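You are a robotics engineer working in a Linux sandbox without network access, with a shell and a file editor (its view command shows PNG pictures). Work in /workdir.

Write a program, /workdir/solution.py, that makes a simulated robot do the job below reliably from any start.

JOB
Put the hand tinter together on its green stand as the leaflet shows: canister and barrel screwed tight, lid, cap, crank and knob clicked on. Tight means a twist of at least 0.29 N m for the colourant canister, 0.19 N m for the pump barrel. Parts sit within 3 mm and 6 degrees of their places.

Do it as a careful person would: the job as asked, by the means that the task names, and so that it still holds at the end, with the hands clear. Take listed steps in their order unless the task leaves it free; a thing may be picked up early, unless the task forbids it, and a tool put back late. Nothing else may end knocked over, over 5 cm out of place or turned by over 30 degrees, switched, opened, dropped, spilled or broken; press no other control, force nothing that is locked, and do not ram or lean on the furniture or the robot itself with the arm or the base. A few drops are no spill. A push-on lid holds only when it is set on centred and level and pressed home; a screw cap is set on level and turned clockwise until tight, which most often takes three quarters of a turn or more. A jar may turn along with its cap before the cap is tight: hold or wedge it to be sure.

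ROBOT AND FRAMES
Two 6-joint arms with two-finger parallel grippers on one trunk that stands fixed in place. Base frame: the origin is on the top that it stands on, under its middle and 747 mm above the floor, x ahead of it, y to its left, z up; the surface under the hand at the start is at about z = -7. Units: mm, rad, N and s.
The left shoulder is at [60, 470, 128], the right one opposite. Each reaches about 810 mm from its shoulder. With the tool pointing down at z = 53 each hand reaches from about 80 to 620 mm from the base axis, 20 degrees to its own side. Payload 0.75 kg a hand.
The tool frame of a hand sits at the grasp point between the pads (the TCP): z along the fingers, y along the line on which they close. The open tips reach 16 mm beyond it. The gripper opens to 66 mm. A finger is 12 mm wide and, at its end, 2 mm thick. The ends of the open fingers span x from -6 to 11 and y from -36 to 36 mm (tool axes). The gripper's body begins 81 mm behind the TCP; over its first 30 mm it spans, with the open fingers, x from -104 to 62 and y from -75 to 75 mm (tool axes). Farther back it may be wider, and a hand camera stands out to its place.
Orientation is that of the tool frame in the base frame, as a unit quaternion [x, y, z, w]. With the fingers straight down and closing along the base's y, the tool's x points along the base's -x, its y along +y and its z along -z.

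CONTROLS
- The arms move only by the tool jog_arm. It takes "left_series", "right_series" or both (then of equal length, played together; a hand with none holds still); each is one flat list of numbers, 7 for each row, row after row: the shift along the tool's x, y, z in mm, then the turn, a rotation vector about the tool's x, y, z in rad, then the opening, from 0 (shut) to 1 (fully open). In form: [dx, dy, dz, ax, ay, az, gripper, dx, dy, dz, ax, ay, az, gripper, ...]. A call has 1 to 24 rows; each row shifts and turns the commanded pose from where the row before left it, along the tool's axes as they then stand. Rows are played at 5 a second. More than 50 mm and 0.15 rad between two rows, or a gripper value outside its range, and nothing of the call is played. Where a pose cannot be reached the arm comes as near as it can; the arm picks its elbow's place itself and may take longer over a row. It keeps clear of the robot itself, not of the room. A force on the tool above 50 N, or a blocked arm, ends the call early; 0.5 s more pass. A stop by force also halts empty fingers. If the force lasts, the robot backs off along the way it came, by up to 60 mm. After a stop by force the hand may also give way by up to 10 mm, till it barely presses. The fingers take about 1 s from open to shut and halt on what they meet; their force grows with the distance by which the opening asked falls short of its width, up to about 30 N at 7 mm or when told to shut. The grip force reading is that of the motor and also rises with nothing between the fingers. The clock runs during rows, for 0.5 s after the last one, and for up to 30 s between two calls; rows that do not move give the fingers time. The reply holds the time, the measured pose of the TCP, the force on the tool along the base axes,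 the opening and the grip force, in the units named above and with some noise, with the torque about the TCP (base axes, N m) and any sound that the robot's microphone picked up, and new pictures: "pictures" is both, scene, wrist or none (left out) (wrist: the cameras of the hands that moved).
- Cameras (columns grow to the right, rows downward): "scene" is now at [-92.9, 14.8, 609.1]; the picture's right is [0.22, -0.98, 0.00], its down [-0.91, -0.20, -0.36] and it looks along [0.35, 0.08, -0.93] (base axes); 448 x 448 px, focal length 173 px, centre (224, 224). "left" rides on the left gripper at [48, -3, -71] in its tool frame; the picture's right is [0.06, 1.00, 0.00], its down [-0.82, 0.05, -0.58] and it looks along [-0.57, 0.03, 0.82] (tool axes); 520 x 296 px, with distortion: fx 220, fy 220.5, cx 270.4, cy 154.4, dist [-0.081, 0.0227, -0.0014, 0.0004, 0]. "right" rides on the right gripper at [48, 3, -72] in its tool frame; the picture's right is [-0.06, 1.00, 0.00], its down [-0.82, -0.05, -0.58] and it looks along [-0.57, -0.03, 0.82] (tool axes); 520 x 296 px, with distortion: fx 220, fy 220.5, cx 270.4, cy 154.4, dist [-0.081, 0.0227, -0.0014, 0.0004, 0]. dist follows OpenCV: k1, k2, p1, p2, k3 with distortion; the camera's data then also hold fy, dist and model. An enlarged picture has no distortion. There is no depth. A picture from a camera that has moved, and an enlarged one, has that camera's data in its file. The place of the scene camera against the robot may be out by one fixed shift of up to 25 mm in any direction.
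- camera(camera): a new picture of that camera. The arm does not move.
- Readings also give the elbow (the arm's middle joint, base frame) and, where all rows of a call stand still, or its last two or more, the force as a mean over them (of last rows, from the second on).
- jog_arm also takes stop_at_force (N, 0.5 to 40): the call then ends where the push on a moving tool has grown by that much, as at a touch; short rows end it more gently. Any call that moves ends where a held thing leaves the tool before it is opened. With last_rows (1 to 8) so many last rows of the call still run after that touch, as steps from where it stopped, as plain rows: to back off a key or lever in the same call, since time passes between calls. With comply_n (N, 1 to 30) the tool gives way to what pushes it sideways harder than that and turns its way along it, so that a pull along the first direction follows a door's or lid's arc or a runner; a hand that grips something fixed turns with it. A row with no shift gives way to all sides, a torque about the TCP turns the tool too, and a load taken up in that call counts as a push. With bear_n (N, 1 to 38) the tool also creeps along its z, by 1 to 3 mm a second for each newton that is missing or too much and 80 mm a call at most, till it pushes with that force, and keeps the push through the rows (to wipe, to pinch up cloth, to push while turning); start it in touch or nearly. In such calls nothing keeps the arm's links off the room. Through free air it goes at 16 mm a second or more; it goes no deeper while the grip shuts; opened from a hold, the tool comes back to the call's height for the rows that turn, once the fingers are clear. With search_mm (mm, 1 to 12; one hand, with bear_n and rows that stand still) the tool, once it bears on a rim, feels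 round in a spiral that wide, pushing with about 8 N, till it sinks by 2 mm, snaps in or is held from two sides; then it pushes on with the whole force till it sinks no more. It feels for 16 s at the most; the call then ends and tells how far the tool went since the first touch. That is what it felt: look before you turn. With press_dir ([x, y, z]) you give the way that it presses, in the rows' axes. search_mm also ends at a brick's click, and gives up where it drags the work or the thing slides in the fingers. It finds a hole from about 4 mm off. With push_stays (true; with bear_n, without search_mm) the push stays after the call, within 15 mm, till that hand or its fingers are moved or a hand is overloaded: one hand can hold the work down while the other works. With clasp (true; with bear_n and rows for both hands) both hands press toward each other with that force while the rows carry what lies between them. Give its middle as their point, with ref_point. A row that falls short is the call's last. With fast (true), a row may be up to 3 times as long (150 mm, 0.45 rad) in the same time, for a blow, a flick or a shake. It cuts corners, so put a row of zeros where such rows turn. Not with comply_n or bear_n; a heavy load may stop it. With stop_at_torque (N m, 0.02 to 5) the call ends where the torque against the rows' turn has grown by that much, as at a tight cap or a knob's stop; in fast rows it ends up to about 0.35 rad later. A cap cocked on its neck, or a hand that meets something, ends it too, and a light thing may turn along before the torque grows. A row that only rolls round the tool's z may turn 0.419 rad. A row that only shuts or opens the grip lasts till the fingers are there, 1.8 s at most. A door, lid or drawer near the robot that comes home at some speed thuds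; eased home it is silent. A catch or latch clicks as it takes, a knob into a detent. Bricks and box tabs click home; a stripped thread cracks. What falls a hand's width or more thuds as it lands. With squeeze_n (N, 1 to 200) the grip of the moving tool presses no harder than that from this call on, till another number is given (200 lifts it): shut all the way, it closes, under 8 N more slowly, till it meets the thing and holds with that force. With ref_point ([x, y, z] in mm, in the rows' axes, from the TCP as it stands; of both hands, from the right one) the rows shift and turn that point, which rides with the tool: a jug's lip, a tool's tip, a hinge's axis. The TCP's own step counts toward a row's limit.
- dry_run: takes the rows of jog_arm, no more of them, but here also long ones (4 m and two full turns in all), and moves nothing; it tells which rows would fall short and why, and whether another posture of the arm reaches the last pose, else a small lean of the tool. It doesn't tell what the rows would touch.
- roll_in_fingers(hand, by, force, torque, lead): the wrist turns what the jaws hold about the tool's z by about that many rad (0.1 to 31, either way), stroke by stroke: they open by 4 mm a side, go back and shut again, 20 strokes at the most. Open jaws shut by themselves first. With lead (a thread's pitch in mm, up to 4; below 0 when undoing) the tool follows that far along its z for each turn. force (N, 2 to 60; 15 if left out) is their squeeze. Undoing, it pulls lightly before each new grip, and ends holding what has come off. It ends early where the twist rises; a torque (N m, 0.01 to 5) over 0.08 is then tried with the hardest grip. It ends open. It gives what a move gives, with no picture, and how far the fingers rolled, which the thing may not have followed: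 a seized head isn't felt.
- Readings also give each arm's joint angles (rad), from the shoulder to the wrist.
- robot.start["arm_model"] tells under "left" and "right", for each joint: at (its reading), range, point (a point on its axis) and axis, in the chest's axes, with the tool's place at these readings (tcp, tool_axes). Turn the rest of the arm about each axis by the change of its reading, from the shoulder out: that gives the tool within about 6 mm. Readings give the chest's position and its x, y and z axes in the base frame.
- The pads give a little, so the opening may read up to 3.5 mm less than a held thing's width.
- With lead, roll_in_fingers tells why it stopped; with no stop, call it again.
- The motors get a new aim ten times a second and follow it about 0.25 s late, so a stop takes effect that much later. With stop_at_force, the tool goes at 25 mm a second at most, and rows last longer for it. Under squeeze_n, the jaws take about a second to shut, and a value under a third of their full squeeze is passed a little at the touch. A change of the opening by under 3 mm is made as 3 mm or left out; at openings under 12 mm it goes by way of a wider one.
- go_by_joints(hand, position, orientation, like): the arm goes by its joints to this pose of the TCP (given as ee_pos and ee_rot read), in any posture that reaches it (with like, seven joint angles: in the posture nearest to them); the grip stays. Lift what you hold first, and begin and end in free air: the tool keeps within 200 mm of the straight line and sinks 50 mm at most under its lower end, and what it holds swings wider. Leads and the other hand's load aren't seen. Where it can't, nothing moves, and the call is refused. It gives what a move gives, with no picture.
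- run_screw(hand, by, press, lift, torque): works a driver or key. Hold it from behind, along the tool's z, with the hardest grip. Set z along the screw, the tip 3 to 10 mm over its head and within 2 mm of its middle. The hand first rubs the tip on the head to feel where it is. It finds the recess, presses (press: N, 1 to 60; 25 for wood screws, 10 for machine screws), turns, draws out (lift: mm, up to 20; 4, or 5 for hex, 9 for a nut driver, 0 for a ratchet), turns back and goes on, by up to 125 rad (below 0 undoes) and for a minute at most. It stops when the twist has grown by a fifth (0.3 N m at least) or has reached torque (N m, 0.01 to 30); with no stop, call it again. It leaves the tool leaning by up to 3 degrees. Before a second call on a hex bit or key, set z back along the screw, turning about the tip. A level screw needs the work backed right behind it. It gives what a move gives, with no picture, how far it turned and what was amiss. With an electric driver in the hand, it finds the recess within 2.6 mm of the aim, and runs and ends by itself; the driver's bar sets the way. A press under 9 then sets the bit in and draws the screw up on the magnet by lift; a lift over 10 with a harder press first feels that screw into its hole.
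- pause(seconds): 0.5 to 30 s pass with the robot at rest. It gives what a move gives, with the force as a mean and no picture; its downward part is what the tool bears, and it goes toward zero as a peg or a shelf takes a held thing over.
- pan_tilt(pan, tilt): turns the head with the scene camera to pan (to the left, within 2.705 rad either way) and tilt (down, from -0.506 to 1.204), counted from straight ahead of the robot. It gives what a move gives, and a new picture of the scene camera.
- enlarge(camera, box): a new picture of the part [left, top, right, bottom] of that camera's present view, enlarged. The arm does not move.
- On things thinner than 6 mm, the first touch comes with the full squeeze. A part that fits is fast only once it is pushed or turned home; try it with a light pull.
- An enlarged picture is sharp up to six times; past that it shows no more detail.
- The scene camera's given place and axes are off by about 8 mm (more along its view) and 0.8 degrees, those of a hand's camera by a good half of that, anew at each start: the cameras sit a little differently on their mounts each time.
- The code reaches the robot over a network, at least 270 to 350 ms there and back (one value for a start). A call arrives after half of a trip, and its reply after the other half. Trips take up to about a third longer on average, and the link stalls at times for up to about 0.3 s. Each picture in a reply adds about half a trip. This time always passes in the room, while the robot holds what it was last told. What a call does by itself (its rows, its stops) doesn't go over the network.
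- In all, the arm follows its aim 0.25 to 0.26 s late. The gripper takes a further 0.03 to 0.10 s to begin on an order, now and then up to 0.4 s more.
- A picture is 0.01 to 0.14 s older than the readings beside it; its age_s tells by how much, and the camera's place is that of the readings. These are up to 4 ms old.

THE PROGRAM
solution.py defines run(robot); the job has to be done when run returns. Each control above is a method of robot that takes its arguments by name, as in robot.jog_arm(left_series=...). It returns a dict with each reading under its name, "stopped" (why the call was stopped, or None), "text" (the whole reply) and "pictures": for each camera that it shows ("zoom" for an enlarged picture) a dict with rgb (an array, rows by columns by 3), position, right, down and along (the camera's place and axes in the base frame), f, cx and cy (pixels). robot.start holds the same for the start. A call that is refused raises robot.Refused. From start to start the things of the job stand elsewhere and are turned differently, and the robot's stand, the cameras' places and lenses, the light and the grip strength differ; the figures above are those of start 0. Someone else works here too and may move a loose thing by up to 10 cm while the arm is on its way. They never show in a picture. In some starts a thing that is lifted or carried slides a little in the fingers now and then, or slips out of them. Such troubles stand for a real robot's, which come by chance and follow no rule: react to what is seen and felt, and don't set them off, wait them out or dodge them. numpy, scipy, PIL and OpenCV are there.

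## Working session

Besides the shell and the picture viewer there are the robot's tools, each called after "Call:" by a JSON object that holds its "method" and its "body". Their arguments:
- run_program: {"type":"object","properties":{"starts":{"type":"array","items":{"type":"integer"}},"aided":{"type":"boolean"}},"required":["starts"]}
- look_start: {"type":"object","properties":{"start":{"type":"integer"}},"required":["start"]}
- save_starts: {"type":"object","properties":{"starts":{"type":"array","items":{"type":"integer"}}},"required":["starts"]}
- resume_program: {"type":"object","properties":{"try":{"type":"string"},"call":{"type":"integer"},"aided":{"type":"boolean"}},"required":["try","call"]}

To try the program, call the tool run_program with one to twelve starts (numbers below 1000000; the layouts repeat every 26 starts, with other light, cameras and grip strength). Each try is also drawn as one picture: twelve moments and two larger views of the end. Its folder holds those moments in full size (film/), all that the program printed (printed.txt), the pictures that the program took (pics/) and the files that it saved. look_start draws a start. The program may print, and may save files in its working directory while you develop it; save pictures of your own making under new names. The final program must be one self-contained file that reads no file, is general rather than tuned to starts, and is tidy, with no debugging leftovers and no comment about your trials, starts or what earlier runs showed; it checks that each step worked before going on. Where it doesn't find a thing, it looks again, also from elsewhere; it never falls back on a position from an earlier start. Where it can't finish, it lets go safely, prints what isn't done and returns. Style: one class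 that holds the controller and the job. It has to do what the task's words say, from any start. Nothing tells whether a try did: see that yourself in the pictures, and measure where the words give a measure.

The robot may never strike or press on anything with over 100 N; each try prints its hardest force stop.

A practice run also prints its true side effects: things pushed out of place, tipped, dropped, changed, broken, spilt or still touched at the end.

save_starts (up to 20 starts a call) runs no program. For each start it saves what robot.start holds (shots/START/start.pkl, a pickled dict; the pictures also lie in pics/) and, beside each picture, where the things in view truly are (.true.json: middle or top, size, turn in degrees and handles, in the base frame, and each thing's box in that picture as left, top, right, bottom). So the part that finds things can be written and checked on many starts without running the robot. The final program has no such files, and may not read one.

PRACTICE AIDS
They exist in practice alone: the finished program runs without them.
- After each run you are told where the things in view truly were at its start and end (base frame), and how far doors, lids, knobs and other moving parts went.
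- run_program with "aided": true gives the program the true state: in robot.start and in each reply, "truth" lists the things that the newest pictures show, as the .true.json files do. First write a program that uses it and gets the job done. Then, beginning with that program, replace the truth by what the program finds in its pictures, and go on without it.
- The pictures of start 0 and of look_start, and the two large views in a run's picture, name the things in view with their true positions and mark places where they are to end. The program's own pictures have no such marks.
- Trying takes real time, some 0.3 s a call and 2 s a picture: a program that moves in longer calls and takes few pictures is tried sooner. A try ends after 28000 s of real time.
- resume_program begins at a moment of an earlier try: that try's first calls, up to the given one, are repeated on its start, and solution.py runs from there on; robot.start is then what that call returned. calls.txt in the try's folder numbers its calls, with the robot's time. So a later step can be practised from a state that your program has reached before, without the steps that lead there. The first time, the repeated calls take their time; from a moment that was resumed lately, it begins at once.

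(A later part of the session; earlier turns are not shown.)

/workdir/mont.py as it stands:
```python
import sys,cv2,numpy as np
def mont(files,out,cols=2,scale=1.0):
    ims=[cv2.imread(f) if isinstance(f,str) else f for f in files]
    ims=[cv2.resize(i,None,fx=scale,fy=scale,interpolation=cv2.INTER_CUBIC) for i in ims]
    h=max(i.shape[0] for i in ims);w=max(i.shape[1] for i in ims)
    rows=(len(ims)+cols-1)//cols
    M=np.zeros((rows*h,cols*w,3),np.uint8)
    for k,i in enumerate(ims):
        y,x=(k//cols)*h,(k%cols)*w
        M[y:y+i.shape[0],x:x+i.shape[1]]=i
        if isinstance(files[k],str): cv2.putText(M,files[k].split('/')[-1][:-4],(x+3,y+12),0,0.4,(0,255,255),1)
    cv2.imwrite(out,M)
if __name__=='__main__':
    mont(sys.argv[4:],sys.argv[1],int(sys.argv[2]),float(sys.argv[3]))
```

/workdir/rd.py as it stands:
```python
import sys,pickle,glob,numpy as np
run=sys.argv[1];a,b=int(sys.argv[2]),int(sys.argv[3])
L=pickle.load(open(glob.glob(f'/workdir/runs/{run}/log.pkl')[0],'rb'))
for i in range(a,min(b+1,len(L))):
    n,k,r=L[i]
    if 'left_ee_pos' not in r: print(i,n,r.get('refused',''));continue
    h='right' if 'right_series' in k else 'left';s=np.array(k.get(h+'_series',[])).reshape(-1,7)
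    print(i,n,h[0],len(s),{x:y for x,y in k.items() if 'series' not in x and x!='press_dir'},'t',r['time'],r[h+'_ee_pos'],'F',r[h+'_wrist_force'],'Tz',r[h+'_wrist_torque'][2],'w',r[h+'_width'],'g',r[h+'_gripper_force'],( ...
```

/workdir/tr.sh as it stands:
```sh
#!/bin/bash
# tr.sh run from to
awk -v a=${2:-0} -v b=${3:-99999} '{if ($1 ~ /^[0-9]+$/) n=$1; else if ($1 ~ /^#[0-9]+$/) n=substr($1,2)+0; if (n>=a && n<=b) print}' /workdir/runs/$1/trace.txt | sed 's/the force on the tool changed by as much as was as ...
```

```bash
cd /workdir && cat parts/f_*.py
```

```text
# ---------------------------------------------------------------- calibration

# What is measured at each start: for each arm six joint offsets and six errors of its camera's
# mount, six errors of the scene camera, and the stand's x, y, z and heading.
SLOTS = {'left': np.arange(12), 'right': np.arange(12, 24), 'scene': np.arange(24, 30), 'stand': np.arange(30, 34)}
ARM_DOUBT = np.r_[np.array([1, 0.6, 0.6, 2, 2, 2.5]) * DEG, 4, 4, 4, [0.5 * DEG] * 3]
DOUBT = np.r_[ARM_DOUBT, ARM_DOUBT, 15, 15, 15, [0.8 * DEG] * 3, 1e3, 1e3, 5, 10]
NOMINAL = np.r_[np.zeros(32), -5, 0]


def true_poses(shot, errors):
    """Where the camera, and the tool that it rides on, were for a picture."""
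    own = errors[SLOTS[shot.camera]]
    camera = shot.given @ twist(own[-6:])
    if shot.camera == 'scene':
        return camera, None
    correction = forward(shot.camera, shot.q + own[:6]) @ inv(forward(shot.camera, shot.q))
    return correction @ camera, correction @ shot.tool


def stand_pose(errors):
    x, y, z, heading = errors[SLOTS['stand']]
    return shift(x, y, z) @ turn(Z, heading)


def adjusted(errors, free, evidence):
    """The errors that best explain the edges seen of the stand and the fingers."""
    def misfit(values):
        trial = errors.copy()
        trial[free] = values
        parts = [((trial - NOMINAL) / DOUBT)[free]]
        for shot, solids, m in evidence:
            camera, tool = true_poses(shot, trial)
            world = apply(stand_pose(trial) if solids is STAND else tool, m.points)
            pixels = project(Record(pose=camera, f=m.view.f, centre=m.view.centre), world)
            error = ((pixels - m.targets) * m.normals).sum(1) / 0.6
            parts.append(error / (1 + (error / 2) ** 2) ** 0.25 * np.sqrt(m.weight * min(1, 40 / len(error))))
        return np.concatenate(parts)
    result = errors.copy()
    result[free] = least_squares(misfit, errors[free], x_scale='jac', ftol=1e-5).x
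    return result


# ---------------------------------------------------------------- the controller and the job

NEAR, FAR, HOVER = 50.0, 110.0, 24.0  # from where the hand looks before it grips, and before it inserts
POISE = 4.5  # from where it takes aim
SOFT_SQUEEZE, FULL_SQUEEZE = 3, 200
TURNS, LEAD = 6 * np.pi, 1 / np.pi  # both threads: three turns of 2 mm
SCREW_GRIPS = {'canister': (56, 85, 20), 'barrel': (30, 80, FULL_SQUEEZE)}  # width, height of the tips, squeeze
ATTEMPTS = 8
DEAD_BAND = np.array([1, 1.2, 1.2, 1.5, 1.5, 6]) / 1000
STEERING = np.array([3, 3, 3, 0.03, 0.03, 0.03])
BUMP = 22.0


class Mishap(Exception):
    """Something went wrong that another attempt may put right."""


class Assembler:
    """Drives both arms. The left one assembles; the right one brings what is beyond its reach."""

    def __init__(self, robot):
        self.robot, self.reading = robot, robot.start
        self.errors, self.bias = NOMINAL.copy(), np.zeros(3)
        self.hands = {}
        for side in SIDES:
            q = joints_in(self.reading, side)
            self.hands[side] = Record(command=q - lag(q, 0), sag=np.zeros(6), drag=np.zeros(6),
                                      mount=inv(forward(side, q)) @ given_pose(robot.start['pictures'][side]),
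                                      opening=WIDEST, load=None)
        self.table = Record(height=NOMINAL[32], rim=None)
        self.trunk = [body(POLE, np.eye(4))] + [body(ARM_FOOT, shift(*SHOULDER[side][:2], 0)) for side in SIDES]
        self.furniture, self.limits, self.rack, self.loose, self.mounted = [], [], [], {}, {}
        self.last_seen, self.false_places, self.bad_grasps = {}, [], []
        self.clicked = self.brought = self.in_vain = False
        self.random = np.random.default_rng(0)

    # ------------------------------------------------------------ state

    def joints(self, side):
        return joints_in(self.reading, side) + self.offsets(side)

    def offsets(self, side):
        return self.errors[SLOTS[side][:6]]

    def read_tool(self, side):
        return frame(forward(side, joints_in(self.reading, side))[:3, :3], self.reading[side + '_ee_pos'])

    def tool(self, side):
        read = forward(side, joints_in(self.reading, side))
        return forward(side, self.joints(side)) @ inv(read) @ self.read_tool(side)

    def mount(self, side):
        return self.hands[side].mount @ twist(self.errors[SLOTS[side][6:]])

    def foot_height(self, side):
        return (self.tool(side) @ self.hands[side].load.pose)[2, 3]

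    def on_stand(self, x, height):
        return shift(*self.bias) @ stand_pose(self.errors) @ shift(x, 0, height)

    def fixed(self):
        return [*self.trunk, *self.furniture, *self.rack, *self.mounted.values()]

    def obstacles(self, but=None):
        return self.fixed() + [part for name, part in self.loose.items() if name != but]

    def reaches(self, side, q):
        return np.all((q - self.offsets(side) > JOINT_LOW) & (q - self.offsets(side) < JOINT_HIGH), -1)

    def room(self, side, q, opening=None, but=None):
        """For each posture, the least gap between the arm with its load and anything else."""
        hand = self.hands[side]
        at_tool = hand_balls(self.reading[side + '_width'] if opening is None else opening)
        if hand.load:
            at_tool = np.vstack([at_tool, placed(hand.load.pose, skin(hand.load.solids))])
        gaps, valid = np.full(len(q), -np.inf), self.reaches(side, q)
        balls = arm_balls(side, q[valid], at_tool)
        above = (balls[..., 2] - balls[..., 3]).min(-1) - self.table.height
        gaps[valid] = np.minimum(clearance(balls, self.obstacles(but) + self.limits), above)
        return gaps

    # ------------------------------------------------------------ motion

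    def take_in(self, side, reading):
        """Keep the reply to a move. Tells whether a stop that was asked for came."""
        hand, self.reading, stopped = self.hands[side], reading, reading['stopped'] or ''
        self.clicked |= bool(re.search('heard:.*(snap|click)', reading['text']))
        if stopped or 'short by' in reading['text']:
            hand.command = None
        if hand.load and ('left the tool' in stopped or reading[side + '_width'] < hand.load.width / 2):
            self.last_seen[hand.load.name], hand.load = self.tool(side)[:3, 3], None
            raise Mishap('it slipped out of the fingers')
        if 'passed its limit' in stopped or 'blocked' in stopped:
            raise Mishap('the hand met something')
        return bool(stopped)

    def jog(self, side, rows, **options):
        """Play rows of six numbers. Tells whether a stop that was asked for came."""
        series = np.c_[rows, np.full(len(rows), self.hands[side].opening / WIDEST)]
        calls = [{side + '_series': series[first:first + 24].ravel().tolist()} for first in range(0, len(series), 24)]
        return any(self.take_in(side, self.robot.jog_arm(**call, **options)) for call in calls)

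    def command_for(self, side, q, way):
        """The command that brings the joints to a posture when they come the given way."""
        hand = self.hands[side]
        return q - self.offsets(side) - lag(q, way) - hand.sag + way * hand.drag

    def anchor(self, side):
        """Rows count from the commanded pose. Where a stop has left that unknown, command a known one."""
        hand = self.hands[side]
        if hand.command is None:
            command = self.command_for(side, self.joints(side), 0)
            pose = forward(side, command)
            try:
                self.take_in(side, self.robot.go_by_joints(
                    hand=side, position=pose[:3, 3].tolist(), like=np.insert(command * JOINT_SIGN[side], 2, 0).tolist(),
                    orientation=Rotation.from_matrix(pose[:3, :3]).as_quat().tolist()))
            except self.robot.Refused:
                command = joints_in(self.reading, side)
            hand.command = command

    def follow(self, side, path, free=False, **options):
        """Move through some postures, commanding each joint ahead by what it will lag.

        A move that ends in free air teaches how far that was off.
        """
        hand = self.hands[side]
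        if np.isnan(path).any():
            raise Mishap('a pose is out of reach')
        self.anchor(side)
        start = last = self.joints(side)
        way, poses = np.zeros(6), [forward(side, hand.command)]
        for q in path:
            moves = abs(q - last) > DEAD_BAND
            way, last = np.where(moves, np.sign(q - last), way), np.where(moves, q, last)
            hand.command = self.command_for(side, last, way)
            poses.extend(between(poses[-1], forward(side, hand.command), 45, 0.145))
        stopped = self.jog(side, [untwist(inv(a) @ b) for a, b in zip(poses, poses[1:])], **options)
        if free and hand.command is not None:
            q = self.joints(side)
            way = np.where(way, way, np.sign(q - start) * (abs(q - start) > 2 * DEAD_BAND))
            surprise = np.clip(self.command_for(side, q, way) - hand.command, -0.015, 0.015) * abs(way)
            hand.sag = np.clip(hand.sag + 0.45 * surprise, -0.035, 0.035)
            hand.drag = np.clip(hand.drag - 0.15 * way * surprise, -0.003, 0.008)
        return stopped

    def glide(self, side, goal, step=10.0, **options):
        """Move the tool along a straight line."""
        return self.follow(side, inverse(side, between(self.tool(side), goal, step)), **options)

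    def come_down(self, side, goal, **options):
        """Come to a pose from above, in ever shorter moves."""
        return any(self.glide(side, shift(0, 0, above) @ goal, 4, free=True, **options) for above in (12, 5, 0))

    def rock(self, side, drop):
        """Lower the hand by the shoulder alone, so that it keeps to one arc however the joints stick."""
        step = np.eye(6)[1] * drop / norm((self.tool(side)[:3, 3] - SHOULDER[side])[:2])
        self.follow(side, self.joints(side) + np.outer((0.5, 1), step))

    def relax(self, side):
        self.follow(side, self.joints(side)[None])

    def take_aim(self, side, foot, target, free):
        """Hover with a point of the tool's frame where rocking will lower it exactly on a target."""
        for count in range(9 if free else 2):
            q, gap = self.joints(side), target - apply(self.tool(side), foot)
            rates = np.array([1e3 * apply(forward(side, q + d) - forward(side, q), foot) for d in 1e-3 * np.eye(6)])
            if norm(gap - rates[1] * gap[2] / rates[1, 2]) < 0.45 + 0.05 * count:
                return
            joints = max(([1, 3, 4], [1, 0, 4], [1, 0, 3]),
                         key=lambda j: abs(np.linalg.det(rates[j])) * (0.4 if 0 in j else 1))
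            change = np.linalg.solve(rates[joints].T, gap)
            change[0] += POISE / rates[1, 2]
            change[0] *= abs(change[0] * rates[1, 2]) > 1.8
            q[joints] += np.clip(change, -0.04, 0.04)
            self.follow(side, q[None], free)

    def leg(self, side, start, end, step):
        """Postures on the straight way between two, with the tool's steps about so long."""
        tools = forward(side, np.linspace(start, end, 9))
        length = max(norm(np.diff(tools[:, :3, 3], axis=0), axis=1).max(),
                     250 * max(map(angle_between, tools, tools[1:]))) * 8
        return np.linspace(start, end, int(length / step) + 2)

    def route(self, side, end):
        """The corners of a free way to a posture."""
        start = self.joints(side)
        margin = 1e-3 + np.zeros(6)
        start = np.clip(start, JOINT_LOW + self.offsets(side) + margin, JOINT_HIGH + self.offsets(side) - margin)
        first, last = self.room(side, np.array([start, end]))
        if last < -2:
            raise Mishap('there is no room for the hand')

        def raised(q, height):
            tool = forward(side, q)
            inward = unit((SHOULDER[side] - tool[:3, 3]) * (1, 1, 0))
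            options = inverse(side, np.array([shift(*height * Z + back * inward) @ tool for back in (0, 40, 90)]))
            return list(options[self.reaches(side, options)][:1])

        def detours():
            yield []
            rise = forward(side, end)[2, 3] - forward(side, start)[2, 3]
            for extra in (0, 50, 110, 180):
                yield raised((start + end) / 2, abs(rise) / 2 + extra + 20)
                yield raised(start, max(rise, 0) + extra) + raised(end, max(-rise, 0) + extra)
            for out, up in product((290, 210), (0, 60, 150)):
                tucked = inverse(side, shift(*SHOULDER[side] + (out, 0, 200)) @ pointing(0))
                yield (raised(start, up) + [np.r_[q[0], tucked[1:5], q[5]] for q in (start, end)] + raised(end, up))
            for _ in range(150):
                share, (up, over, down) = self.random.random(6), self.random.random(3) * (150, 250, 150)
                middle = start + (end - start) * share + self.random.normal(0, 0.25, 6)
                yield raised(start, up) + raised(middle, over) + raised(end, down)

        best = (-np.inf, None)
        for count, corners in enumerate(detours()):
            corners = [start, *corners, end]
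            path = np.vstack([self.leg(side, a, b, 12)[1:] for a, b in zip(corners, corners[1:])])
            gone = 12 * np.arange(len(path))
            wanted = np.minimum(np.minimum(first + 0.1 * gone, last + 0.1 * gone[::-1]) - 1, 22)
            spare = ((self.room(side, path) - wanted) / np.maximum(wanted, 4)).min()
            best = max(best, (spare, corners), key=lambda b: b[0])
            if best[0] > -0.01 * min(count, 60):
                return best[1]
        raise Mishap('there is no free way')

    def travel(self, side, goal):
        """Move through free air to a tool pose."""
        corners = self.route(side, inverse(side, goal))
        for start, end in zip(corners, corners[1:]):
            if abs(end - start).max() > 0.003:
                shares = np.linspace(0, 1, len(self.leg(side, start, end, 24)) + 1)[1:, None]
                self.follow(side, start + (end - start) * (shares - np.sin(2 * np.pi * shares) / 16))
        if norm(self.tool(side)[:3, 3] - goal[:3, 3]) > 25:
            raise Mishap('the arm fell short')

    def grip(self, side, opening, **options):
        self.hands[side].opening = opening
        self.jog(side, np.zeros((1, 6)), **options)

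    def bear(self, side, force, rows, goal):
        """Press straight down with a force, for the time of some rows.

        The push bends the arm aside, so the rows steer the tool back over a goal and to its attitude.
        """
        tool = self.tool(side)
        gap = np.clip(untwist(inv(tool) @ shift(0, 0, (tool - goal)[2, 3]) @ goal), -STEERING, STEERING)
        self.jog(side, np.r_[np.tile(gap / 3, (3, 1)), np.zeros((rows - 3, 6))],
                 bear_n=force, press_dir=(-tool[2, :3]).tolist())
        self.hands[side].command = None

    def allows(self, side, goal):
        """Whether the robot lets the hand come so near to its own body."""
        self.anchor(side)
        command = self.command_for(side, inverse(side, goal), 0)
        row = untwist(inv(forward(side, self.hands[side].command)) @ shift(0, 0, -5) @ forward(side, command))
        text = self.robot.dry_run(**{side + '_series': [*row.tolist(), 1]})['text']
        return not ('body' in text and 'no clear posture' in text)

    def withdraw(self, side):
        """Draw the hand back along its fingers or upward, whichever has more room."""
        tool = self.tool(side)
        goals = [goal for d in (NEAR, NEAR / 2) for goal in (tool @ shift(0, 0, -d), shift(0, 0, d) @ tool)]
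        rooms = [min(self.room(side, inverse(side, between(tool, goal, 6))).min(), 0) for goal in goals]
        if np.isfinite(max(rooms)):
            self.glide(side, goals[np.argmax(rooms)], 8)

    def park(self, side):
        if norm(self.tool(side)[:3, 3] - PARKED[side][:3, 3]) > 60:
            self.travel(side, PARKED[side])

    def call_on(self, side):
        """Clear the other arm away."""
        self.park(SIDES[side == 'left'])
```

```bash
cd /workdir && ./tr.sh 044_start9 370 406; echo; ./tr.sh 044_start12 66 200; echo; ./tr.sh 044_start33 50 100; ls runs/044_start33; tail -5 runs/044_start33/calls.txt | cut -c1-300
```

```text
 378 t784 take left score 5.1 slant 30 site 18 w 14.4 [402. 195.7 18.6]
 382 t797 load r0.97 sh0.73 [ 0.6 0.2 -0.9] [0. 0. 0.2]
 382 t797 base s0.91 sh0.42 [-0.1 0.1 1.5]
 385 t802 settle 0 [-0.2 0.4 -5.2] [-0.2 0.4 -5.2]
 392 t812 lower 7 [45.4 -0.8 73.8] ok F [-4.3, 0.4, 10.8]
 396 t817 base s0.88 sh0.30 [ 0.1 -0.6 -0.2]
 396 t817 inspect False r0.81 s0.75 sh0.50 [ 0.3 3.4 10.5] [21.5 2.8 -0.2] T [-10. 4.] yaw6 tilt16 foot63
 401 t830 base s0.81 sh0.28 [ 0.2 -0.1 0.4]
 401 t830 inspect False r0.25 s0.21 sh0.56 [-0.1 -0.6 2.3] [ 0.1 -0. -0.2] T [-9. 7.] yaw-6 tilt5 foot55
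valve: it does not sit on its place
 402 t833 STEP valve 1649s
 405 t837 base s0.82 sh0.28 [ 0.1 -0.4 0.6]
 405 t837 inspect False r0.10 s0.10 sh0.49 [-0.2 0.1 -0.7] [-0. -0. 0.1] T [-9. 7.] yaw-6 tilt5 foot55
 405 t837 search valve

 72 t194 look seal r0.96 moved [-0. 0.2 0.2] tilt 0 sunk 0.3
 76 t202 look seal r1.02 moved [0.2 0. 0.7] tilt 0 sunk 1.0
 84 t216 take left score 1.7 slant 0 site 8 w 33.0 [107.4 228.2 14.4]
seal: the grip missed
 86 t219 STEP seal 475s
 86 t219 search seal
 94 t226 survey scene {'seal': 1.05, 'canister': 1.24, 'paddle': 1.04, 'lid': 0.96, 'crank': 1.07, 'valve': 1.02, 'barrel': 0.78, 'plunger': 1.04, 'cap': 1.1, 'collar': 0.99, 'knob': 1.03}
 99 t285 look seal r1.02 moved [0. 0.3 0.3] tilt 0 sunk 0.4
 103 t290 look seal r1.03 moved [0.1 0.2 0.5] tilt 0 sunk 0.9
 111 t303 take left score 1.7 slant 0 site 8 w 33.0 [107. 230.5 14.3]
seal: the grip missed
 113 t307 STEP seal 960s
 113 t307 search seal
 120 t313 survey scene {'seal': 1.05, 'canister': 1.24, 'paddle': 1.04, 'lid': 0.95, 'crank': 1.07, 'valve': 1.02, 'barrel': 0.8, 'plunger': 1.04, 'cap': 1.1, 'collar': 0.99, 'knob': 1.04}
 125 t354 look seal r0.99 moved [-0. 0.2 0.2] tilt 0 sunk 0.3
 129 t359 look seal r1.03 moved [ 0.4 -0. 0.8] tilt 0 sunk 1.1
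 #138 the held thing left the tool F [-0.3, -2.0, 0.1] Tz 0.02 w 15.9 
 138 t375 take left score 1.7 slant 0 site 8 w 15.9 [105. 227.4 14.6]
seal: it slipped out of the fingers
 141 t380 STEP seal 1049s
 141 t380 search seal
 148 t386 survey scene {'seal': 1.05, 'canister': 1.21, 'paddle': 1.04, 'lid': 0.97, 'crank': 1.07, 'valve': 1.02, 'barrel': 0.8, 'plunger': 1.04, 'cap': 1.11, 'collar': 0.99, 'knob': 1.03}
 153 t416 look seal r0.97 moved [0.1 0.4 0.1] tilt 0 sunk 0.2
 157 t420 look seal r1.01 moved [ 0. -0.1 1. ] tilt 0 sunk 1.2
 166 t436 take left score 1.7 slant 0 site 8 w 34.2 [105.1 228.4 14.6]
 169 t441 load r0.81 sh0.80 [ 0.1 0.2 -0.1] [-0. -2.1 -0.2]
 169 t441 base s0.85 sh0.36 [ 0.7 -0. 0.3]
 178 t454 settle 6 [ 0.8 0.7 -5.3] [-0.8 0.9 -4.9]
 #188 the held thing left the tool F [1.3, -0.9, 0.9] Tz -0.02 w 32.8 
seal: it slipped out of the fingers
Giving up: the seal could not be fitted. Not done: seal, canister, paddle, lid, crank, valve, barrel, plunger, cap, collar, knob.
 192 t480 END ['seal', 'canister', 'paddle', 'lid', 'crank', 'valve', 'barrel', 'plunger', 'cap', 'collar', 'knob'] 1169s cpu 144

 55 t149 cal right 25 [ 0.2 0.1 0.1 0.7 -0.5 2.4] [-0.2 -1.5 4.9] stand [244. 220.6 -9.6] -83.8
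 55 t149 room [([638.0, 294.0], 0.88), ([679.0, -507.0], 0.69)]
 55 t149 survey scene {'seal': 1.04, 'canister': 1.16, 'paddle': 1.08, 'lid': 1.03, 'crank': 1.01, 'valve': 1.07, 'barrel': 0.97, 'plunger': 1.08, 'cap': 1.03, 'collar': 0.97, 'knob': 0.99}
 55 t149 STEP seal 183s
 62 t186 look seal r0.98 moved [-0.6 -0.1 0.6] tilt 0 sunk 0.4
 62 t186 plan left direct 1.5 2.0s
 66 t190 look seal r1.04 moved [-0.6 0.2 0.1] tilt 0 sunk 0.4
 75 t205 take left score 1.8 slant 0 site 8 w 35.3 [272.8 364.4 10.9]
calls.txt
film
film.png
pics
printed.txt
solution.py
trace.txt
v0055_survey.jpg
v0062_look.jpg
v0066_look.jpg
72 198.6 s jog_arm
73 199.6 s jog_arm
74 201.7 s jog_arm
75 204.8 s jog_arm
76 206.7 s jog_arm
```

```bash
cd /workdir && cat parts/b_*.py parts/e_*.py
```

```text
# ---------------------------------------------------------------- the things

# The stand's frame: on the table under the middle of the top plate, x toward the pump.
CANISTER_X, PUMP_X, DECK = -40.0, 45.0, 70.0
STAND = [box('green', (-90, 90), (-50, 60), (0, 6), 1.2), box('green', (-69.5, -5), (-20, 30), (3, 61), 1.5),
         box('green', (-85, 85), (-40, 40), (58, DECK), 1.5),
         turned('brass', (9, DECK), (9, 89.6), (8, 90.6), x=CANISTER_X),
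         turned('brass', (9, DECK), (9, 80.5), (8, 81.5), x=PUMP_X)]
LEAFLET = [solid('white', [(x, y, z) for x, z in ((0, 0), (193, 0), (135, 265)) for y in (-210, 210)])]
RACK = [box('wood', (-90, 90), (-20, 20), (0, 20), 1)]
RACK_PLACES = {'paddle': shift(-65, 0, 4), 'plunger': shift(0, 0, 4)}
POLE = [turned('black', (56, -10), (56, 60)), turned('black', (40, 60), (40, 125)),
        solid('black', corners_of([turned('black', (22, 100), (22, 110)), turned('black', (18, 490), (18, 500), x=-120)]))]
POLE_GUARD = [solid('', corners_of([turned('', (45, 110), (45, 120)), turned('', (45, 520), (90, 660), x=-120)]))]
WALL = [box('', (0, 500), (-1500, 1500), (-100, 1200))]
ARM_PLATE = [box('slate', (-215, 106), (-106, 106), (-3, 0))]
ARM_FOOT = [box('black', (-215, 45), (-106, 106), (-12, 0)), box('black', (-200, 0), (-55, 55), (0, 70)),
            turned('black', (102, 0), (102, 22), (78, 30)), turned('black', (78, 0), (78, 80), (62, 160))]

SHAPES = {
    'seal': [turned('black', (18, 0), (19, 1), (19, 7), (18, 8))],
    'canister': [turned('grey', (27, 0), (28, 1), (28, 35.5)), turned('clear', (28, 35.5), (28, 105))],
    'paddle': [turned('white', (4.5, 0), (6, 1.5), (6, 103)), turned('steel', (4, 103), (4, 112), (3, 113)),
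               box('white', (-21, 21), (-1.5, 1.5), (27, 44)), box('white', (-21, 21), (-1.5, 1.5), (51.5, 68.5))],
    'lid': [turned('red', (23, 0), (24.5, 1.5), (24.5, 7)), turned('red', (28, 7), (29, 8), (29, 16), (28, 17))],
    'crank': [turned('black', (11, 0), (11, 15), (9.5, 16.5)), box('black', (0, 39), (-5, 5), (0.5, 5.5)),
              turned('black', (3.5, 5.5), (6, 12), (6, 24), (4, 27), x=35)],
    'valve': [turned('brass', (3.5, 0), (5, 1.5), (5, 13)), turned('brass', (8, 13), (8, 22.5), (6.5, 24))],
    'barrel': [turned('grey', (17, 0), (18, 1), (18, 30)), turned('clear', (15, 30), (15, 95))],
    'plunger': [turned('white', (10.5, 0), (11.5, 1), (11.5, 14)), turned('steel', (6, 14), (6, 96)),
                turned('steel', (4, 96), (4, 105), (3, 106))],
    'cap': [turned('blue', (10, 0), (11.5, 1.5), (11.5, 7)), turned('blue', (16, 7), (17, 8), (17, 16.3), (16, 17.3))],
    'collar': [turned('yellow', (11, 0), (12, 1), (12, 13), (11, 14))],
    'knob': [turned('red', (9, 0), (10, 1), (10, 12)), turned('red', (10, 12), (15, 15), (15, 23), (11, 26))],
}


def resting(solids, tilt, roll=0, spin=0):
    """The pose in which solids, turned by so many degrees, touch the ground."""
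    pose = turn(Y, tilt * DEG) @ turn(X, roll * DEG) @ turn(Z, spin * DEG)
    return shift(0, 0, -apply(pose, corners_of(solids))[:, 2].min()) @ pose


def kind_of(solids, colour, patch, usual, *attitudes, step=12, sweep=180):
    """What to look for: a patch of colour so many mm wide, the share of the outline
    that usually shows as an edge, and the ways in which the thing can rest."""
    is_round = np.ptp(corners_of(solids), axis=0)[:2].std() < 0.1
    rests = [resting(solids, *np.atleast_1d(a)) for a in attitudes]
    return Record(solids=solids, colour=colour, patch=patch, usual=usual, is_round=is_round,
                  rests=[turn(Z, yaw * DEG) @ rest for rest in rests
                         for yaw in ([0] if is_round and abs(rest[2, 2]) > 0.99 else range(-sweep, sweep, step))])


def resting_as(kind, rests):
    return Record(**{**vars(kind), 'rests': rests})


def rack_with(*names):
    return kind_of(RACK + [s for name in names for s in moved(RACKED[name].solids, RACK_PLACES[name])],
                   'white', 25, 0.62, 0, step=4)


STAND_KIND = kind_of(STAND, 'green', 80, 0.9, 0, step=6)
LEAFLET_KIND = kind_of(LEAFLET, 'white', 250, 0.8, 0, step=4, sweep=60)
RACKED = {'paddle': kind_of(SHAPES['paddle'], 'white', 30, 0.7, 0, step=8, sweep=90),
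          'plunger': kind_of([turned('white', (1, 0), (11, 16), (11, 16.2)), *SHAPES['plunger'][1:]], 'white', 18, 0.6, 0)}
RACK_KINDS = {names: rack_with(*names) for names in (('paddle', 'plunger'), ('plunger',), ('paddle',))}
KINDS = {
    'seal': kind_of(SHAPES['seal'], 'black', 30, 0.95, 0, 90),
    'canister': kind_of(SHAPES['canister'], 'grey', 45, 0.6, 0, 90, 180, step=8),
    'paddle': kind_of(SHAPES['paddle'], 'white', 35, 0.7, (90, 0, 78), (90, 0, 102), step=8),
    'lid': kind_of(SHAPES['lid'], 'red', 50, 0.8, 0, 90, 180),
    'crank': kind_of(SHAPES['crank'], 'black', 30, 0.87, 0, (8, 90), (8, -90)),
    'valve': kind_of(SHAPES['valve'], 'brass', 17, 0.9, 0, 90, 180, step=20),
    'barrel': kind_of(SHAPES['barrel'], 'grey', 32, 0.62, 0, 92.6, 180, step=8),
    'plunger': kind_of(SHAPES['plunger'], 'white', 20, 0.7, 0, 93.8, step=5),
    'cap': kind_of(SHAPES['cap'], 'blue', 30, 0.8, 0, 49, 90, 180, step=20),
    'collar': kind_of(SHAPES['collar'], 'yellow', 23, 0.9, 0, 90, step=20),
    'knob': kind_of(SHAPES['knob'], 'red', 28, 0.85, 0, 70, 90, 180, step=20),
}


def step_of(name, x, on, entry, caught, rest, home, torque=0.0, tips=0.0, snaps=False, firmly=0):
    """A step of the leaflet. The part goes at x, on the things named. By the height of its foot: it may
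    touch them from entry on, can be let go once it is caught, and comes to rest. Then it is screwed
    home with a torque, or, if it snaps or sticks, pressed home with the fingertips so far apart,
    and at least so firmly."""
    return Record(name=name, x=x, on=on.split(), entry=entry, caught=caught, rest=rest, home=home,
                  torque=torque, tips=tips, snaps=snaps, firmly=firmly, height=corners_of(SHAPES[name])[:, 2].max())


STEPS = [
    step_of('seal', CANISTER_X, 'stand', 91, 84, 70, 70, tips=26),
    step_of('canister', CANISTER_X, 'stand seal', 91, 88.3, 84, 78, torque=0.29),
    step_of('paddle', CANISTER_X, 'stand canister', 183, 100, 94, 94),
    step_of('lid', CANISTER_X, 'stand canister', 207, 181, 178, 177, tips=30, snaps=True),
    step_of('crank', CANISTER_X, 'lid', 207, 201.5, 198, 197, tips=11, snaps=True),
    step_of('valve', PUMP_X, 'stand', 82, 78, 71, 71, tips=5),
    step_of('barrel', PUMP_X, 'stand', 95, 78.7, 76, 70, torque=0.19),
    step_of('plunger', PUMP_X, 'stand barrel', 165, 163.2, 98, 98, tips=22),
    step_of('cap', PUMP_X, 'stand barrel', 204, 163.6, 159.5, 158.5, tips=22, snaps=True),
    step_of('collar', PUMP_X, 'lid cap', 204, 187, 176, 176, tips=17),
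    step_of('knob', PUMP_X, 'lid cap collar', 204, 198.5, 195, 194, tips=5, snaps=True, firmly=33),
]
SOFT, STIFF = {'seal'}, {'plunger'}
EXPOSED = {'crank'}  # later work could turn it


def misplacements(step):
    """Poses in which a part may be left leaning or cocked on its place."""
    if step.height < 50:
        cases = [(4, step.caught + 2), *product((22, 45), (step.entry - 5, step.caught - 3))]
    else:
        cases = [(2.5, step.rest), (3, step.caught - 10), (3, step.caught), (8, step.caught), (14, step.caught - 3)]
    return [turn(Z, way) @ shift(2.5 * (step.height < 50), 0, foot) @ turn(Y, lean * DEG) @ turn(Z, -way)
            for lean, foot in cases for way in np.arange(0, 360, 24 if lean * step.height > 1200 else 45) * DEG]

# ---------------------------------------------------------------- the arms

SIDES = ('left', 'right')
SHOULDER = {'left': np.array([60.0, 470, 128]), 'right': np.array([60.0, -470, 128])}
PARKED = {'left': shift(230, 560, 330) @ pointing(0), 'right': shift(230, -560, 330) @ pointing(0)}
JOINT_SIGN = {'left': np.array([-1, 1, 1, -1, 1, -1]), 'right': np.ones(6)}
JOINT_LOW = np.array([-3.0, -1.75, 0.3, -2.9, 0.25, -2.95])
JOINT_HIGH = np.array([3.0, 1.18, 2.95, 2.9, 2.14, 2.95])
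UPPER_ARM, FOREARM, HAND = np.array([59.55, 0, 300]), 300.0, 199.75
TIP, PAD_X, WIDEST = 16.0, 3.5, 66.0
PADS = np.array([PAD_X, 0, 11])
HAND_LENS = Record(f=220.0, centre=np.array([270.4, 154.4]), size=np.array([520, 296]))


def links(side, q):
    """The poses of the upper arm, the forearm and the tool, for one or many sets of joint angles."""
    q = np.moveaxis(q, -1, 0)
    upper = shift(*SHOULDER[side]) @ turn(Z, q[0]) @ turn(Y, q[1])
    fore = upper @ shift(*UPPER_ARM) @ turn(Y, q[2] - np.pi / 2)
    wrist = fore @ shift(FOREARM, 0, 0) @ turn(X, q[3]) @ turn(Y, q[4]) @ turn(X, q[5])
    return upper, fore, wrist @ shift(HAND, 0, 0) @ turn(Y, np.pi / 2)


def forward(side, q):
    return links(side, q)[2]


@np.errstate(invalid='ignore')
def inverse(side, tool):
    """The joint angles for one or many tool poses, elbow up and wrist bent; NaN out of reach."""
    x, y, z = np.moveaxis(tool[..., :3, 3] - tool[..., :3, 2] * HAND - SHOULDER[side], -1, 0)
    out, upper = np.hypot(x, y), norm(UPPER_ARM)
    span = np.hypot(out, z)
    rise = np.arctan2(out, z) - np.arccos((upper ** 2 + span ** 2 - FOREARM ** 2) / (2 * upper * span))
    fall = np.arctan2(out - upper * np.sin(rise), z - upper * np.cos(rise))
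    swing, lift = np.arctan2(y, x), rise - np.arctan2(UPPER_ARM[0], UPPER_ARM[2])
    m = np.moveaxis(turn(Y, np.pi / 2 - fall) @ turn(Z, -swing) @ tool @ turn(Y, -np.pi / 2), (-2, -1), (0, 1))
    return np.stack([swing, lift, fall - lift, np.arctan2(m[1, 0], -m[2, 0]),
                     np.arccos(np.clip(m[0, 0], -1, 1)), np.arctan2(m[0, 1], m[0, 2])], -1)


def joints_in(reading, side):
    return np.delete(reading[side + '_joint angles'], 2) * JOINT_SIGN[side]


def lag(q, way):
    """How far weight and friction leave the joints from their command, after moving the given way."""
    fore, hand = np.sin(q[1] + q[2]), np.sin(q[1] + q[2] + q[4])
    out = 306 * np.sin(q[1] + 0.196) + 300 * fore
    sag = np.array([0, 0.039 * out + 4 * hand, 10 * fore + 4 * hand, 0, 1 + 4 * hand, 0])
    return (sag - way * np.array([4.5, 0.027 * out, 9 * fore, 3, 2.5, 4.5])) / 1000


def awkwardness(q):
    """A cost for postures near the end of a joint, a stretched elbow or a straight wrist."""
    room = np.minimum(q - JOINT_LOW, JOINT_HIGH - q)
    return 3 * ramp(room, 0.3, 0).sum(-1) + 1.5 * ramp(abs(q[..., 3]), 0.8, 2.5)


def fingers(width, length=60.0):
    """The two wedges of a gripper, in the tool frame."""
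    return [solid('black', [(x, sign * (width / 2 + y), 15.8 - s) for s in (0, length)
                            for x in (-1.4 - 0.345 * s, 8.55 + 0.203 * s)
                            for y in (0.08 + 0.092 * s, 1.84 + 0.432 * s)]) for sign in (-1, 1)]


def hand_balls(width):
    """Balls that fill a gripper, in the tool frame."""
    finger = [(x, width / 2 + 0.96 + 0.262 * s, 15.8 - s, 0.88 + 0.17 * s) for s in (1, 4, 8, 13, 19, 26, 34, 43, 53)
              for x in np.linspace(-0.8 - 0.23 * s, 7.9 + 0.09 * s, 4)]
    finger += [(x, width / 2 + y, z, 15) for x in (-12, 12) for y in (18, 28) for z in (-56, -72)]
    rail = [(x, y, -95, 20) for x in (-13, 13) for y in np.linspace(-61, 61, 7)]
    camera = [(48, 0, -72, 20), (32, 0, -80, 15)]
    bracket = [(x, y, -129, 30) for x in (-82, -56) for y in (-8, 8)]
    wrist = [(0, 0, z, 42) for z in (-125, -155, -185, -215)]
    return np.vstack([finger, np.multiply(finger, (1, -1, 1, 1)), rail, camera, bracket, wrist])


def arm_balls(side, q, at_tool):
    upper, fore, tool = links(side, q)
    return np.concatenate([placed(upper, np.array([(0, 0, 200, 40), (20, 0, 260, 45), (60, 0, 300, 45)])),
                           placed(fore, np.array([(x, 0, 0, 40) for x in (55, 110, 165, 220, 260)])),
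                           placed(tool, at_tool)], -2)


# ---------------------------------------------------------------- grasps

# Where a part may be held, the best place first: its width and height there, and how far the tips pass it.
SITES = {
    'seal': [(38, 4, 2), (38, 5, 1)],
    'canister': [(56, 80, 6), (56, 58, 6), (56, 36, 6), (56, 18, 6)],
    'paddle': [(12, 97, 4), (12, 98, 1.5), (12, 80, 3)],
    'lid': [(58, 12, 4.5), (58, 13, 2), (58, 11, 1)],
    'crank': [(22, 10.5, 4), (22, 12.5, 2)],
    'valve': [(16, 18.5, 4), (16, 19, 2), (16, 16.5, 1.5)],
    'barrel': [(30, 75, 6), (30, 52, 6), (36, 18, 5)],
    'plunger': [(12, 82, 4), (12, 80, 2), (12, 50, 3)],
    'cap': [(34, 12.5, 4.5), (34, 13, 2), (34, 11, 1)],
    'collar': [(24, 7.5, 4), (24, 9, 2.5)],
    'knob': [(30, 19, 4), (30, 19, 2)],
}


@lru_cache(None)
def grasps_of(name):
    """All ways to hold a part. Those with the same key differ only by the part's symmetry."""
    rows = []
    for rank, (width, height, beyond) in enumerate(SITES[name]):
        opening = min(WIDEST, width + (9 if name == 'crank' else 14))
        slant, around, roll = (a.ravel() for a in np.meshgrid(
            (0, 15, 30, 40, 48, 56, 70, 90, 110, 124, 132, 140), range(0, 360, 15), (0, 180)))
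        tools = (shift(0, 0, height) @ pointing(around * DEG, slant * DEG, roll * DEG)
                 @ shift(-PAD_X, 0, beyond - TIP))
        gap = clearance(placed(tools, hand_balls(opening)), [body(SHAPES[name], np.eye(4))], 4)
        key = ((rank * 360 + slant) * 360 + roll) * 360 + around % {'crank': 360, 'paddle': 180}.get(name, 1)
        cost = 1.5 * rank + slant / 8 + 4 - gap
        rows += [(*row, width, opening) for *row, free in zip(tools, key, cost, gap > 0.8) if free]
    return Record(**dict(zip(('tools', 'key', 'cost', 'width', 'opening'), map(np.array, zip(*rows)))))


def set_downs(name):
    """The attitudes in which a part may be put on the table. Lid and cap also tip upright from their rim."""
    solids = SHAPES[name]
    lying = {'lid': [(84,)], 'cap': [(88,)], 'seal': [], 'collar': [], 'crank': [(8, 90), (8, -90)],
             'paddle': [(90, 0, 78)], 'barrel': [(92.6,)], 'plunger': [(93.8,)], 'knob': [(70,), (90,)]}.get(name, [(90,)])
    upright = [] if name == 'paddle' else [turn(Z, yaw * DEG) for yaw in range(0, 360, 90 if name == 'crank' else 360)]
    poses = upright + [turn(Z, yaw * DEG) @ resting(solids, *a) for a in lying for yaw in range(0, 360, 45)]
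    return [shift(*-apply(pose, middle_of(solids))[:2], 0) @ pose for pose in poses]
```

```bash
cd /workdir && python3 rd.py 044_start12 80 87; python3 rd.py 044_start12 134 141;  python3 rd.py 044_start12 162 192; ls runs/044_start12; grep -h "take left\|take right" runs/04[0-4]*/trace.txt | awk '$9==8 && $11>25' | awk '{print $11}' | sort -n | tr '\n' ' '
```

```text
80 jog_arm l 3 {'stop_at_force': 22.0} t 208.4 [105.7, 233.3, 32.2] F [0.7, -0.8, 3.2] Tz -0.06 w 52.0 g 0.1 
81 jog_arm l 2 {'stop_at_force': 22.0} t 209.9 [105.4, 233.4, 25.0] F [-0.5, 0.6, 1.7] Tz -0.01 w 52.0 g 0.1 
82 jog_arm l 2 {'stop_at_force': 22.0} t 211.3 [105.3, 233.6, 19.6] F [-1.2, -0.5, 1.5] Tz -0.01 w 52.0 g 0.1 
83 jog_arm l 2 {'stop_at_force': 22.0} t 212.7 [105.4, 233.4, 15.9] F [-1.0, -0.9, 1.8] Tz 0.05 w 52.0 g 0.0 
84 jog_arm l 1 {'squeeze_n': 3} t 215.6 [105.7, 233.9, 14.5] F [-0.2, -0.6, 0.9] Tz -0.02 w 33.0 g 10.0 
85 jog_arm l 1 {} t 217.0 [105.6, 233.9, 14.5] F [-0.1, -0.4, 0.6] Tz -0.06 w 44.7 g 0.0 
86 jog_arm l 7 {} t 219.4 [104.5, 234.1, 63.4] F [0.1, -0.3, -2.2] Tz 0.03 w 44.7 g 0.0 
87 jog_arm l 24 {} t 225.2 [231.6, 548.0, 324.3] F [0.3, -0.9, -2.1] Tz 0.06 w 44.7 g 0.1 
134 jog_arm l 2 {'stop_at_force': 22.0} t 366.5 [103.6, 233.3, 24.7] F [0.2, -0.9, 1.4] Tz 0.01 w 52.3 g 0.0 
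135 jog_arm l 2 {'stop_at_force': 22.0} t 367.9 [103.5, 233.4, 19.0] F [0.7, -0.4, 1.9] Tz -0.06 w 52.3 g 0.0 
136 jog_arm l 1 {'stop_at_force': 22.0} t 369.1 [104.2, 233.3, 15.1] F [1.0, 0.3, 2.4] Tz -0.01 w 52.3 g 0.0 
137 jog_arm l 1 {'squeeze_n': 3} t 371.5 [103.8, 235.7, 13.4] F [-0.3, 0.7, 0.1] Tz 0.0 w 35.5 g 2.0 
138 jog_arm l 10 {'stop_at_force': 27.0} t 375.0 [103.5, 235.3, 53.0] F [-0.3, -2.0, 0.1] Tz 0.02 w 15.9 g 0.0 the held thing left the tool
139 jog_arm l 1 {} t 376.7 [103.0, 235.2, 53.0] F [0.4, -1.2, 1.1] Tz 0.0 w 27.8 g 0.0 
140 go_by_joints l 0 {'hand': 'left', 'position': [104.51111288466217, 231.41132905466512, 57.887667454197754], 'like': [1.3657588919481574, -0.19189093078008132, 0.0, 2.39077707408206, 0.030779136030934497, 0.9496116994349468, 0.3368565065462952], 'orientation': [0.4841613112846403, 0.8748828939947576, -0.005629862724228683, -0.011664094315541336]} t 377.9 [102.8, 235.9, 52.9] F [-0.3, -0.6, -1.6] Tz -0.06 w 27.8 g 0.0 
141 jog_arm l 7 {} t 380.3 [103.5, 234.0, 103.1] F [-0.1, -0.3, -2.4] Tz -0.03 w 27.8 g 0.1 
162 jog_arm l 3 {'stop_at_force': 22.0} t 428.0 [104.6, 233.6, 25.3] F [0.3, 1.0, 1.2] Tz -0.06 w 51.7 g 0.1 
163 jog_arm l 2 {'stop_at_force': 22.0} t 429.4 [104.8, 234.3, 19.5] F [0.9, -0.2, 1.8] Tz -0.03 w 51.7 g 0.1 
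164 jog_arm l 2 {'stop_at_force': 22.0} t 430.8 [103.3, 234.3, 14.3] F [-1.1, 0.7, 0.6] Tz 0.03 w 51.7 g 0.0 
165 jog_arm l 1 {'squeeze_n': 3} t 433.0 [103.2, 234.4, 14.4] F [-0.9, 0.2, 0.4] Tz 0.04 w 36.3 g 1.3 
166 jog_arm l 10 {'stop_at_force': 27.0} t 436.3 [103.5, 234.3, 59.1] F [0.3, 0.0, -3.2] Tz -0.05 w 34.2 g 5.3 
167 jog_arm l 7 {} t 438.7 [191.1, 229.4, 147.4] F [-1.3, 0.4, -3.1] Tz 0.03 w 34.2 g 4.2 
168 jog_arm l 6 {} t 440.9 [281.1, 261.8, 128.7] F [-2.2, 1.2, -0.1] Tz 0.07 w 34.2 g 3.9 
169 enlarge 
170 jog_arm l 2 {} t 443.5 [282.9, 263.5, 122.3] F [-2.1, 2.5, -0.7] Tz 0.02 w 34.2 g 4.2 
171 jog_arm l 3 {} t 445.1 [282.2, 263.0, 113.9] F [-0.5, -0.2, 1.2] Tz -0.01 w 34.2 g 4.6 
172 jog_arm l 2 {} t 446.6 [280.8, 261.4, 109.7] F [0.7, -0.3, 0.9] Tz -0.08 w 34.2 g 4.1 
173 jog_arm l 1 {} t 447.9 [282.4, 262.6, 109.3] F [-1.6, 1.4, -0.9] Tz 0.0 w 34.2 g 5.0 
174 jog_arm l 1 {} t 449.1 [281.0, 261.0, 109.3] F [-0.8, 0.4, -1.0] Tz -0.06 w 34.2 g 3.9 
175 jog_arm l 1 {} t 450.4 [280.9, 262.4, 109.3] F [-1.0, 0.8, -1.6] Tz -0.04 w 34.2 g 4.6 
176 jog_arm l 1 {} t 451.6 [282.7, 261.2, 109.3] F [0.5, 0.2, -1.0] Tz 0.01 w 34.2 g 4.3 
177 jog_arm l 1 {} t 452.8 [283.1, 261.7, 109.4] F [0.2, 0.2, -0.2] Tz -0.08 w 34.2 g 3.8 
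178 jog_arm l 1 {} t 454.1 [282.3, 261.2, 109.3] F [0.9, 0.3, -0.9] Tz 0.01 w 34.2 g 5.1 
179 jog_arm l 2 {} t 455.5 [282.0, 260.4, 105.4] F [-1.0, 1.4, 0.8] Tz 0.03 w 34.2 g 4.5 
180 jog_arm l 2 {} t 456.9 [282.2, 260.2, 102.6] F [-1.1, 1.5, 4.4] Tz -0.01 w 34.2 g 3.8 
181 jog_arm l 2 {} t 458.9 [282.7, 259.5, 99.2] F [-0.9, 1.4, 2.6] Tz -0.01 w 37.3 g 4.6 
182 jog_arm l 2 {} t 460.3 [282.5, 260.0, 97.8] F [2.7, -2.3, 4.9] Tz -0.03 w 37.4 g 4.9 
183 jog_arm l 2 {} t 461.7 [282.5, 260.0, 97.3] F [-0.4, -0.3, 9.7] Tz 0.01 w 37.4 g 5.4 
184 jog_arm l 3 {} t 463.9 [282.6, 260.1, 94.4] F [0.4, -0.6, 6.6] Tz 0.0 w 37.6 g 3.6 
185 jog_arm l 2 {} t 465.3 [282.6, 260.2, 92.9] F [0.6, -0.5, 7.6] Tz 0.06 w 37.8 g 2.7 
186 jog_arm l 2 {} t 466.7 [282.6, 260.3, 90.5] F [-0.1, 0.4, 6.4] Tz 0.06 w 37.7 g 2.4 
187 jog_arm l 2 {} t 468.3 [282.8, 260.2, 87.7] F [-0.8, -1.2, 6.1] Tz 0.06 w 37.4 g 2.2 
188 jog_arm l 2 {} t 469.9 [284.0, 263.5, 82.0] F [1.3, -0.9, 0.9] Tz -0.02 w 32.8 g 5.2 the held thing left the tool
189 jog_arm l 1 {} t 471.3 [284.0, 263.4, 81.9] F [1.3, -1.1, 0.5] Tz 0.0 w 44.6 g 0.0 
190 go_by_joints l 0 {'hand': 'left', 'position': [286.1718045274081, 260.6446754828005, 87.49294893857754], 'like': [0.745889623126875, -0.0320231631121468, 0.0, 2.0981264088702445, 0.0015825890140298937, 1.1038666368645949, -0.5880962855937666], 'orientation': [0.6182760244025409, 0.7858326554992598, 0.0004189525570130591, -0.014199284444124268]} t 472.5 [284.1, 263.3, 81.9] F [0.6, -0.3, 0.9] Tz -0.01 w 44.6 g 0.1 
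191 jog_arm l 7 {} t 474.9 [283.4, 260.5, 131.5] F [0.1, 0.1, -2.5] Tz -0.02 w 44.6 g 0.0 
192 jog_arm l 20 {} t 479.9 [224.4, 552.9, 330.3] F [1.1, -0.1, -2.0] Tz -0.02 w 44.6 g 0.0 
calls.txt
film
film.png
log.pkl
pics
printed.txt
solution.py
states.pkl
trace.txt
v0065_survey.jpg
v0072_look.jpg
v0076_look.jpg
v0094_survey.jpg
v0099_look.jpg
v0103_look.jpg
v0120_survey.jpg
v0125_look.jpg
v0129_look.jpg
v0148_survey.jpg
v0153_look.jpg
v0157_look.jpg
v0169_load.jpg
```

```bash
cd /workdir && python3 rd.py 044_start9 380 397; ls runs/044_start9 | grep -E "v0(38|39|40|49|5)"; cat runs/044_start33/printed.txt; ls runs/044_start6 runs/044_start29; nproc; free -g
```

```text
380 jog_arm l 16 {} t 793.0 [124.0, 172.4, 329.5] F [0.1, -0.9, -0.1] Tz 0.02 w 14.4 g 33.1 
381 jog_arm l 13 {} t 796.6 [240.6, 94.1, 122.2] F [-0.3, -1.4, 1.5] Tz 0.05 w 14.4 g 32.7 
382 enlarge 
383 jog_arm l 2 {} t 799.2 [239.4, 92.8, 115.1] F [0.1, -0.3, 1.4] Tz 0.03 w 14.4 g 32.8 
384 jog_arm l 2 {} t 800.6 [239.4, 93.6, 108.2] F [0.4, -0.6, 2.3] Tz 0.04 w 14.4 g 33.2 
385 jog_arm l 2 {} t 802.0 [239.9, 92.9, 104.3] F [0.9, -1.1, 1.6] Tz 0.02 w 14.4 g 32.6 
386 jog_arm l 2 {} t 803.5 [240.2, 94.2, 100.6] F [-0.7, 3.8, 0.2] Tz -0.05 w 14.4 g 32.9 
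387 jog_arm l 2 {} t 804.9 [240.1, 94.0, 99.1] F [-0.5, 3.3, 0.8] Tz -0.04 w 14.4 g 33.0 
388 jog_arm l 2 {} t 806.3 [239.4, 93.1, 98.1] F [-0.9, 1.3, 1.8] Tz -0.02 w 14.4 g 32.8 
389 jog_arm l 2 {} t 807.7 [239.1, 92.4, 94.2] F [0.1, 1.1, 1.9] Tz 0.01 w 14.4 g 33.3 
390 jog_arm l 2 {} t 809.1 [238.4, 93.0, 90.9] F [1.2, -4.8, -1.5] Tz 0.03 w 14.4 g 32.9 
391 jog_arm l 2 {} t 810.5 [238.5, 92.8, 90.7] F [-4.3, 0.7, 9.6] Tz 0.12 w 14.4 g 33.0 
392 jog_arm l 3 {} t 812.1 [238.5, 92.8, 90.6] F [-4.3, 0.4, 10.8] Tz 0.14 w 14.4 g 33.1 
393 jog_arm l 1 {} t 813.3 [238.6, 93.1, 90.8] F [1.1, 1.3, -2.0] Tz -0.03 w 14.4 g 33.4 
394 jog_arm l 1 {} t 814.7 [238.5, 92.8, 90.9] F [0.6, -0.7, -1.1] Tz 0.02 w 30.4 g 0.1 
395 jog_arm l 7 {} t 817.1 [214.5, 86.7, 137.5] F [-0.2, -0.2, -2.2] Tz -0.01 w 30.4 g 0.1 
396 enlarge 
397 jog_arm l 1 {} t 820.7 [214.5, 86.7, 137.6] F [0.0, -0.5, -1.5] Tz 0.07 w 65.4 g 0.1 
v0382_load.jpg
v0396_inspect.jpg
v0401_inspect.jpg
v0405_inspect.jpg
v0493_inspect.jpg
v0501_look.jpg
v0505_look.jpg
v0516_inspect.jpg
v0522_inspect.jpg
v0527_look.jpg
v0531_look.jpg
runs/044_start29:
pics
printed.txt
solution.py
trace.txt
v0065_survey.jpg
v0073_look.jpg
v0077_look.jpg

runs/044_start6:
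pics
printed.txt
solution.py
trace.txt
v0057_survey.jpg
v0065_look.jpg
v0069_look.jpg
2
               total        used        free      shared  buff/cache   available
Mem:               3           0           3           0           0           3
Swap:              0           0           0
```

```bash
cd /workdir/runs/044_start9 && python3 ../../mont.py /tmp/m.png 3 0.9 v0382_load.jpg v0396_inspect.jpg v0401_inspect.jpg v0405_inspect.jpg v0493_inspect.jpg v0501_look.jpg
```

```text
(no output)
```

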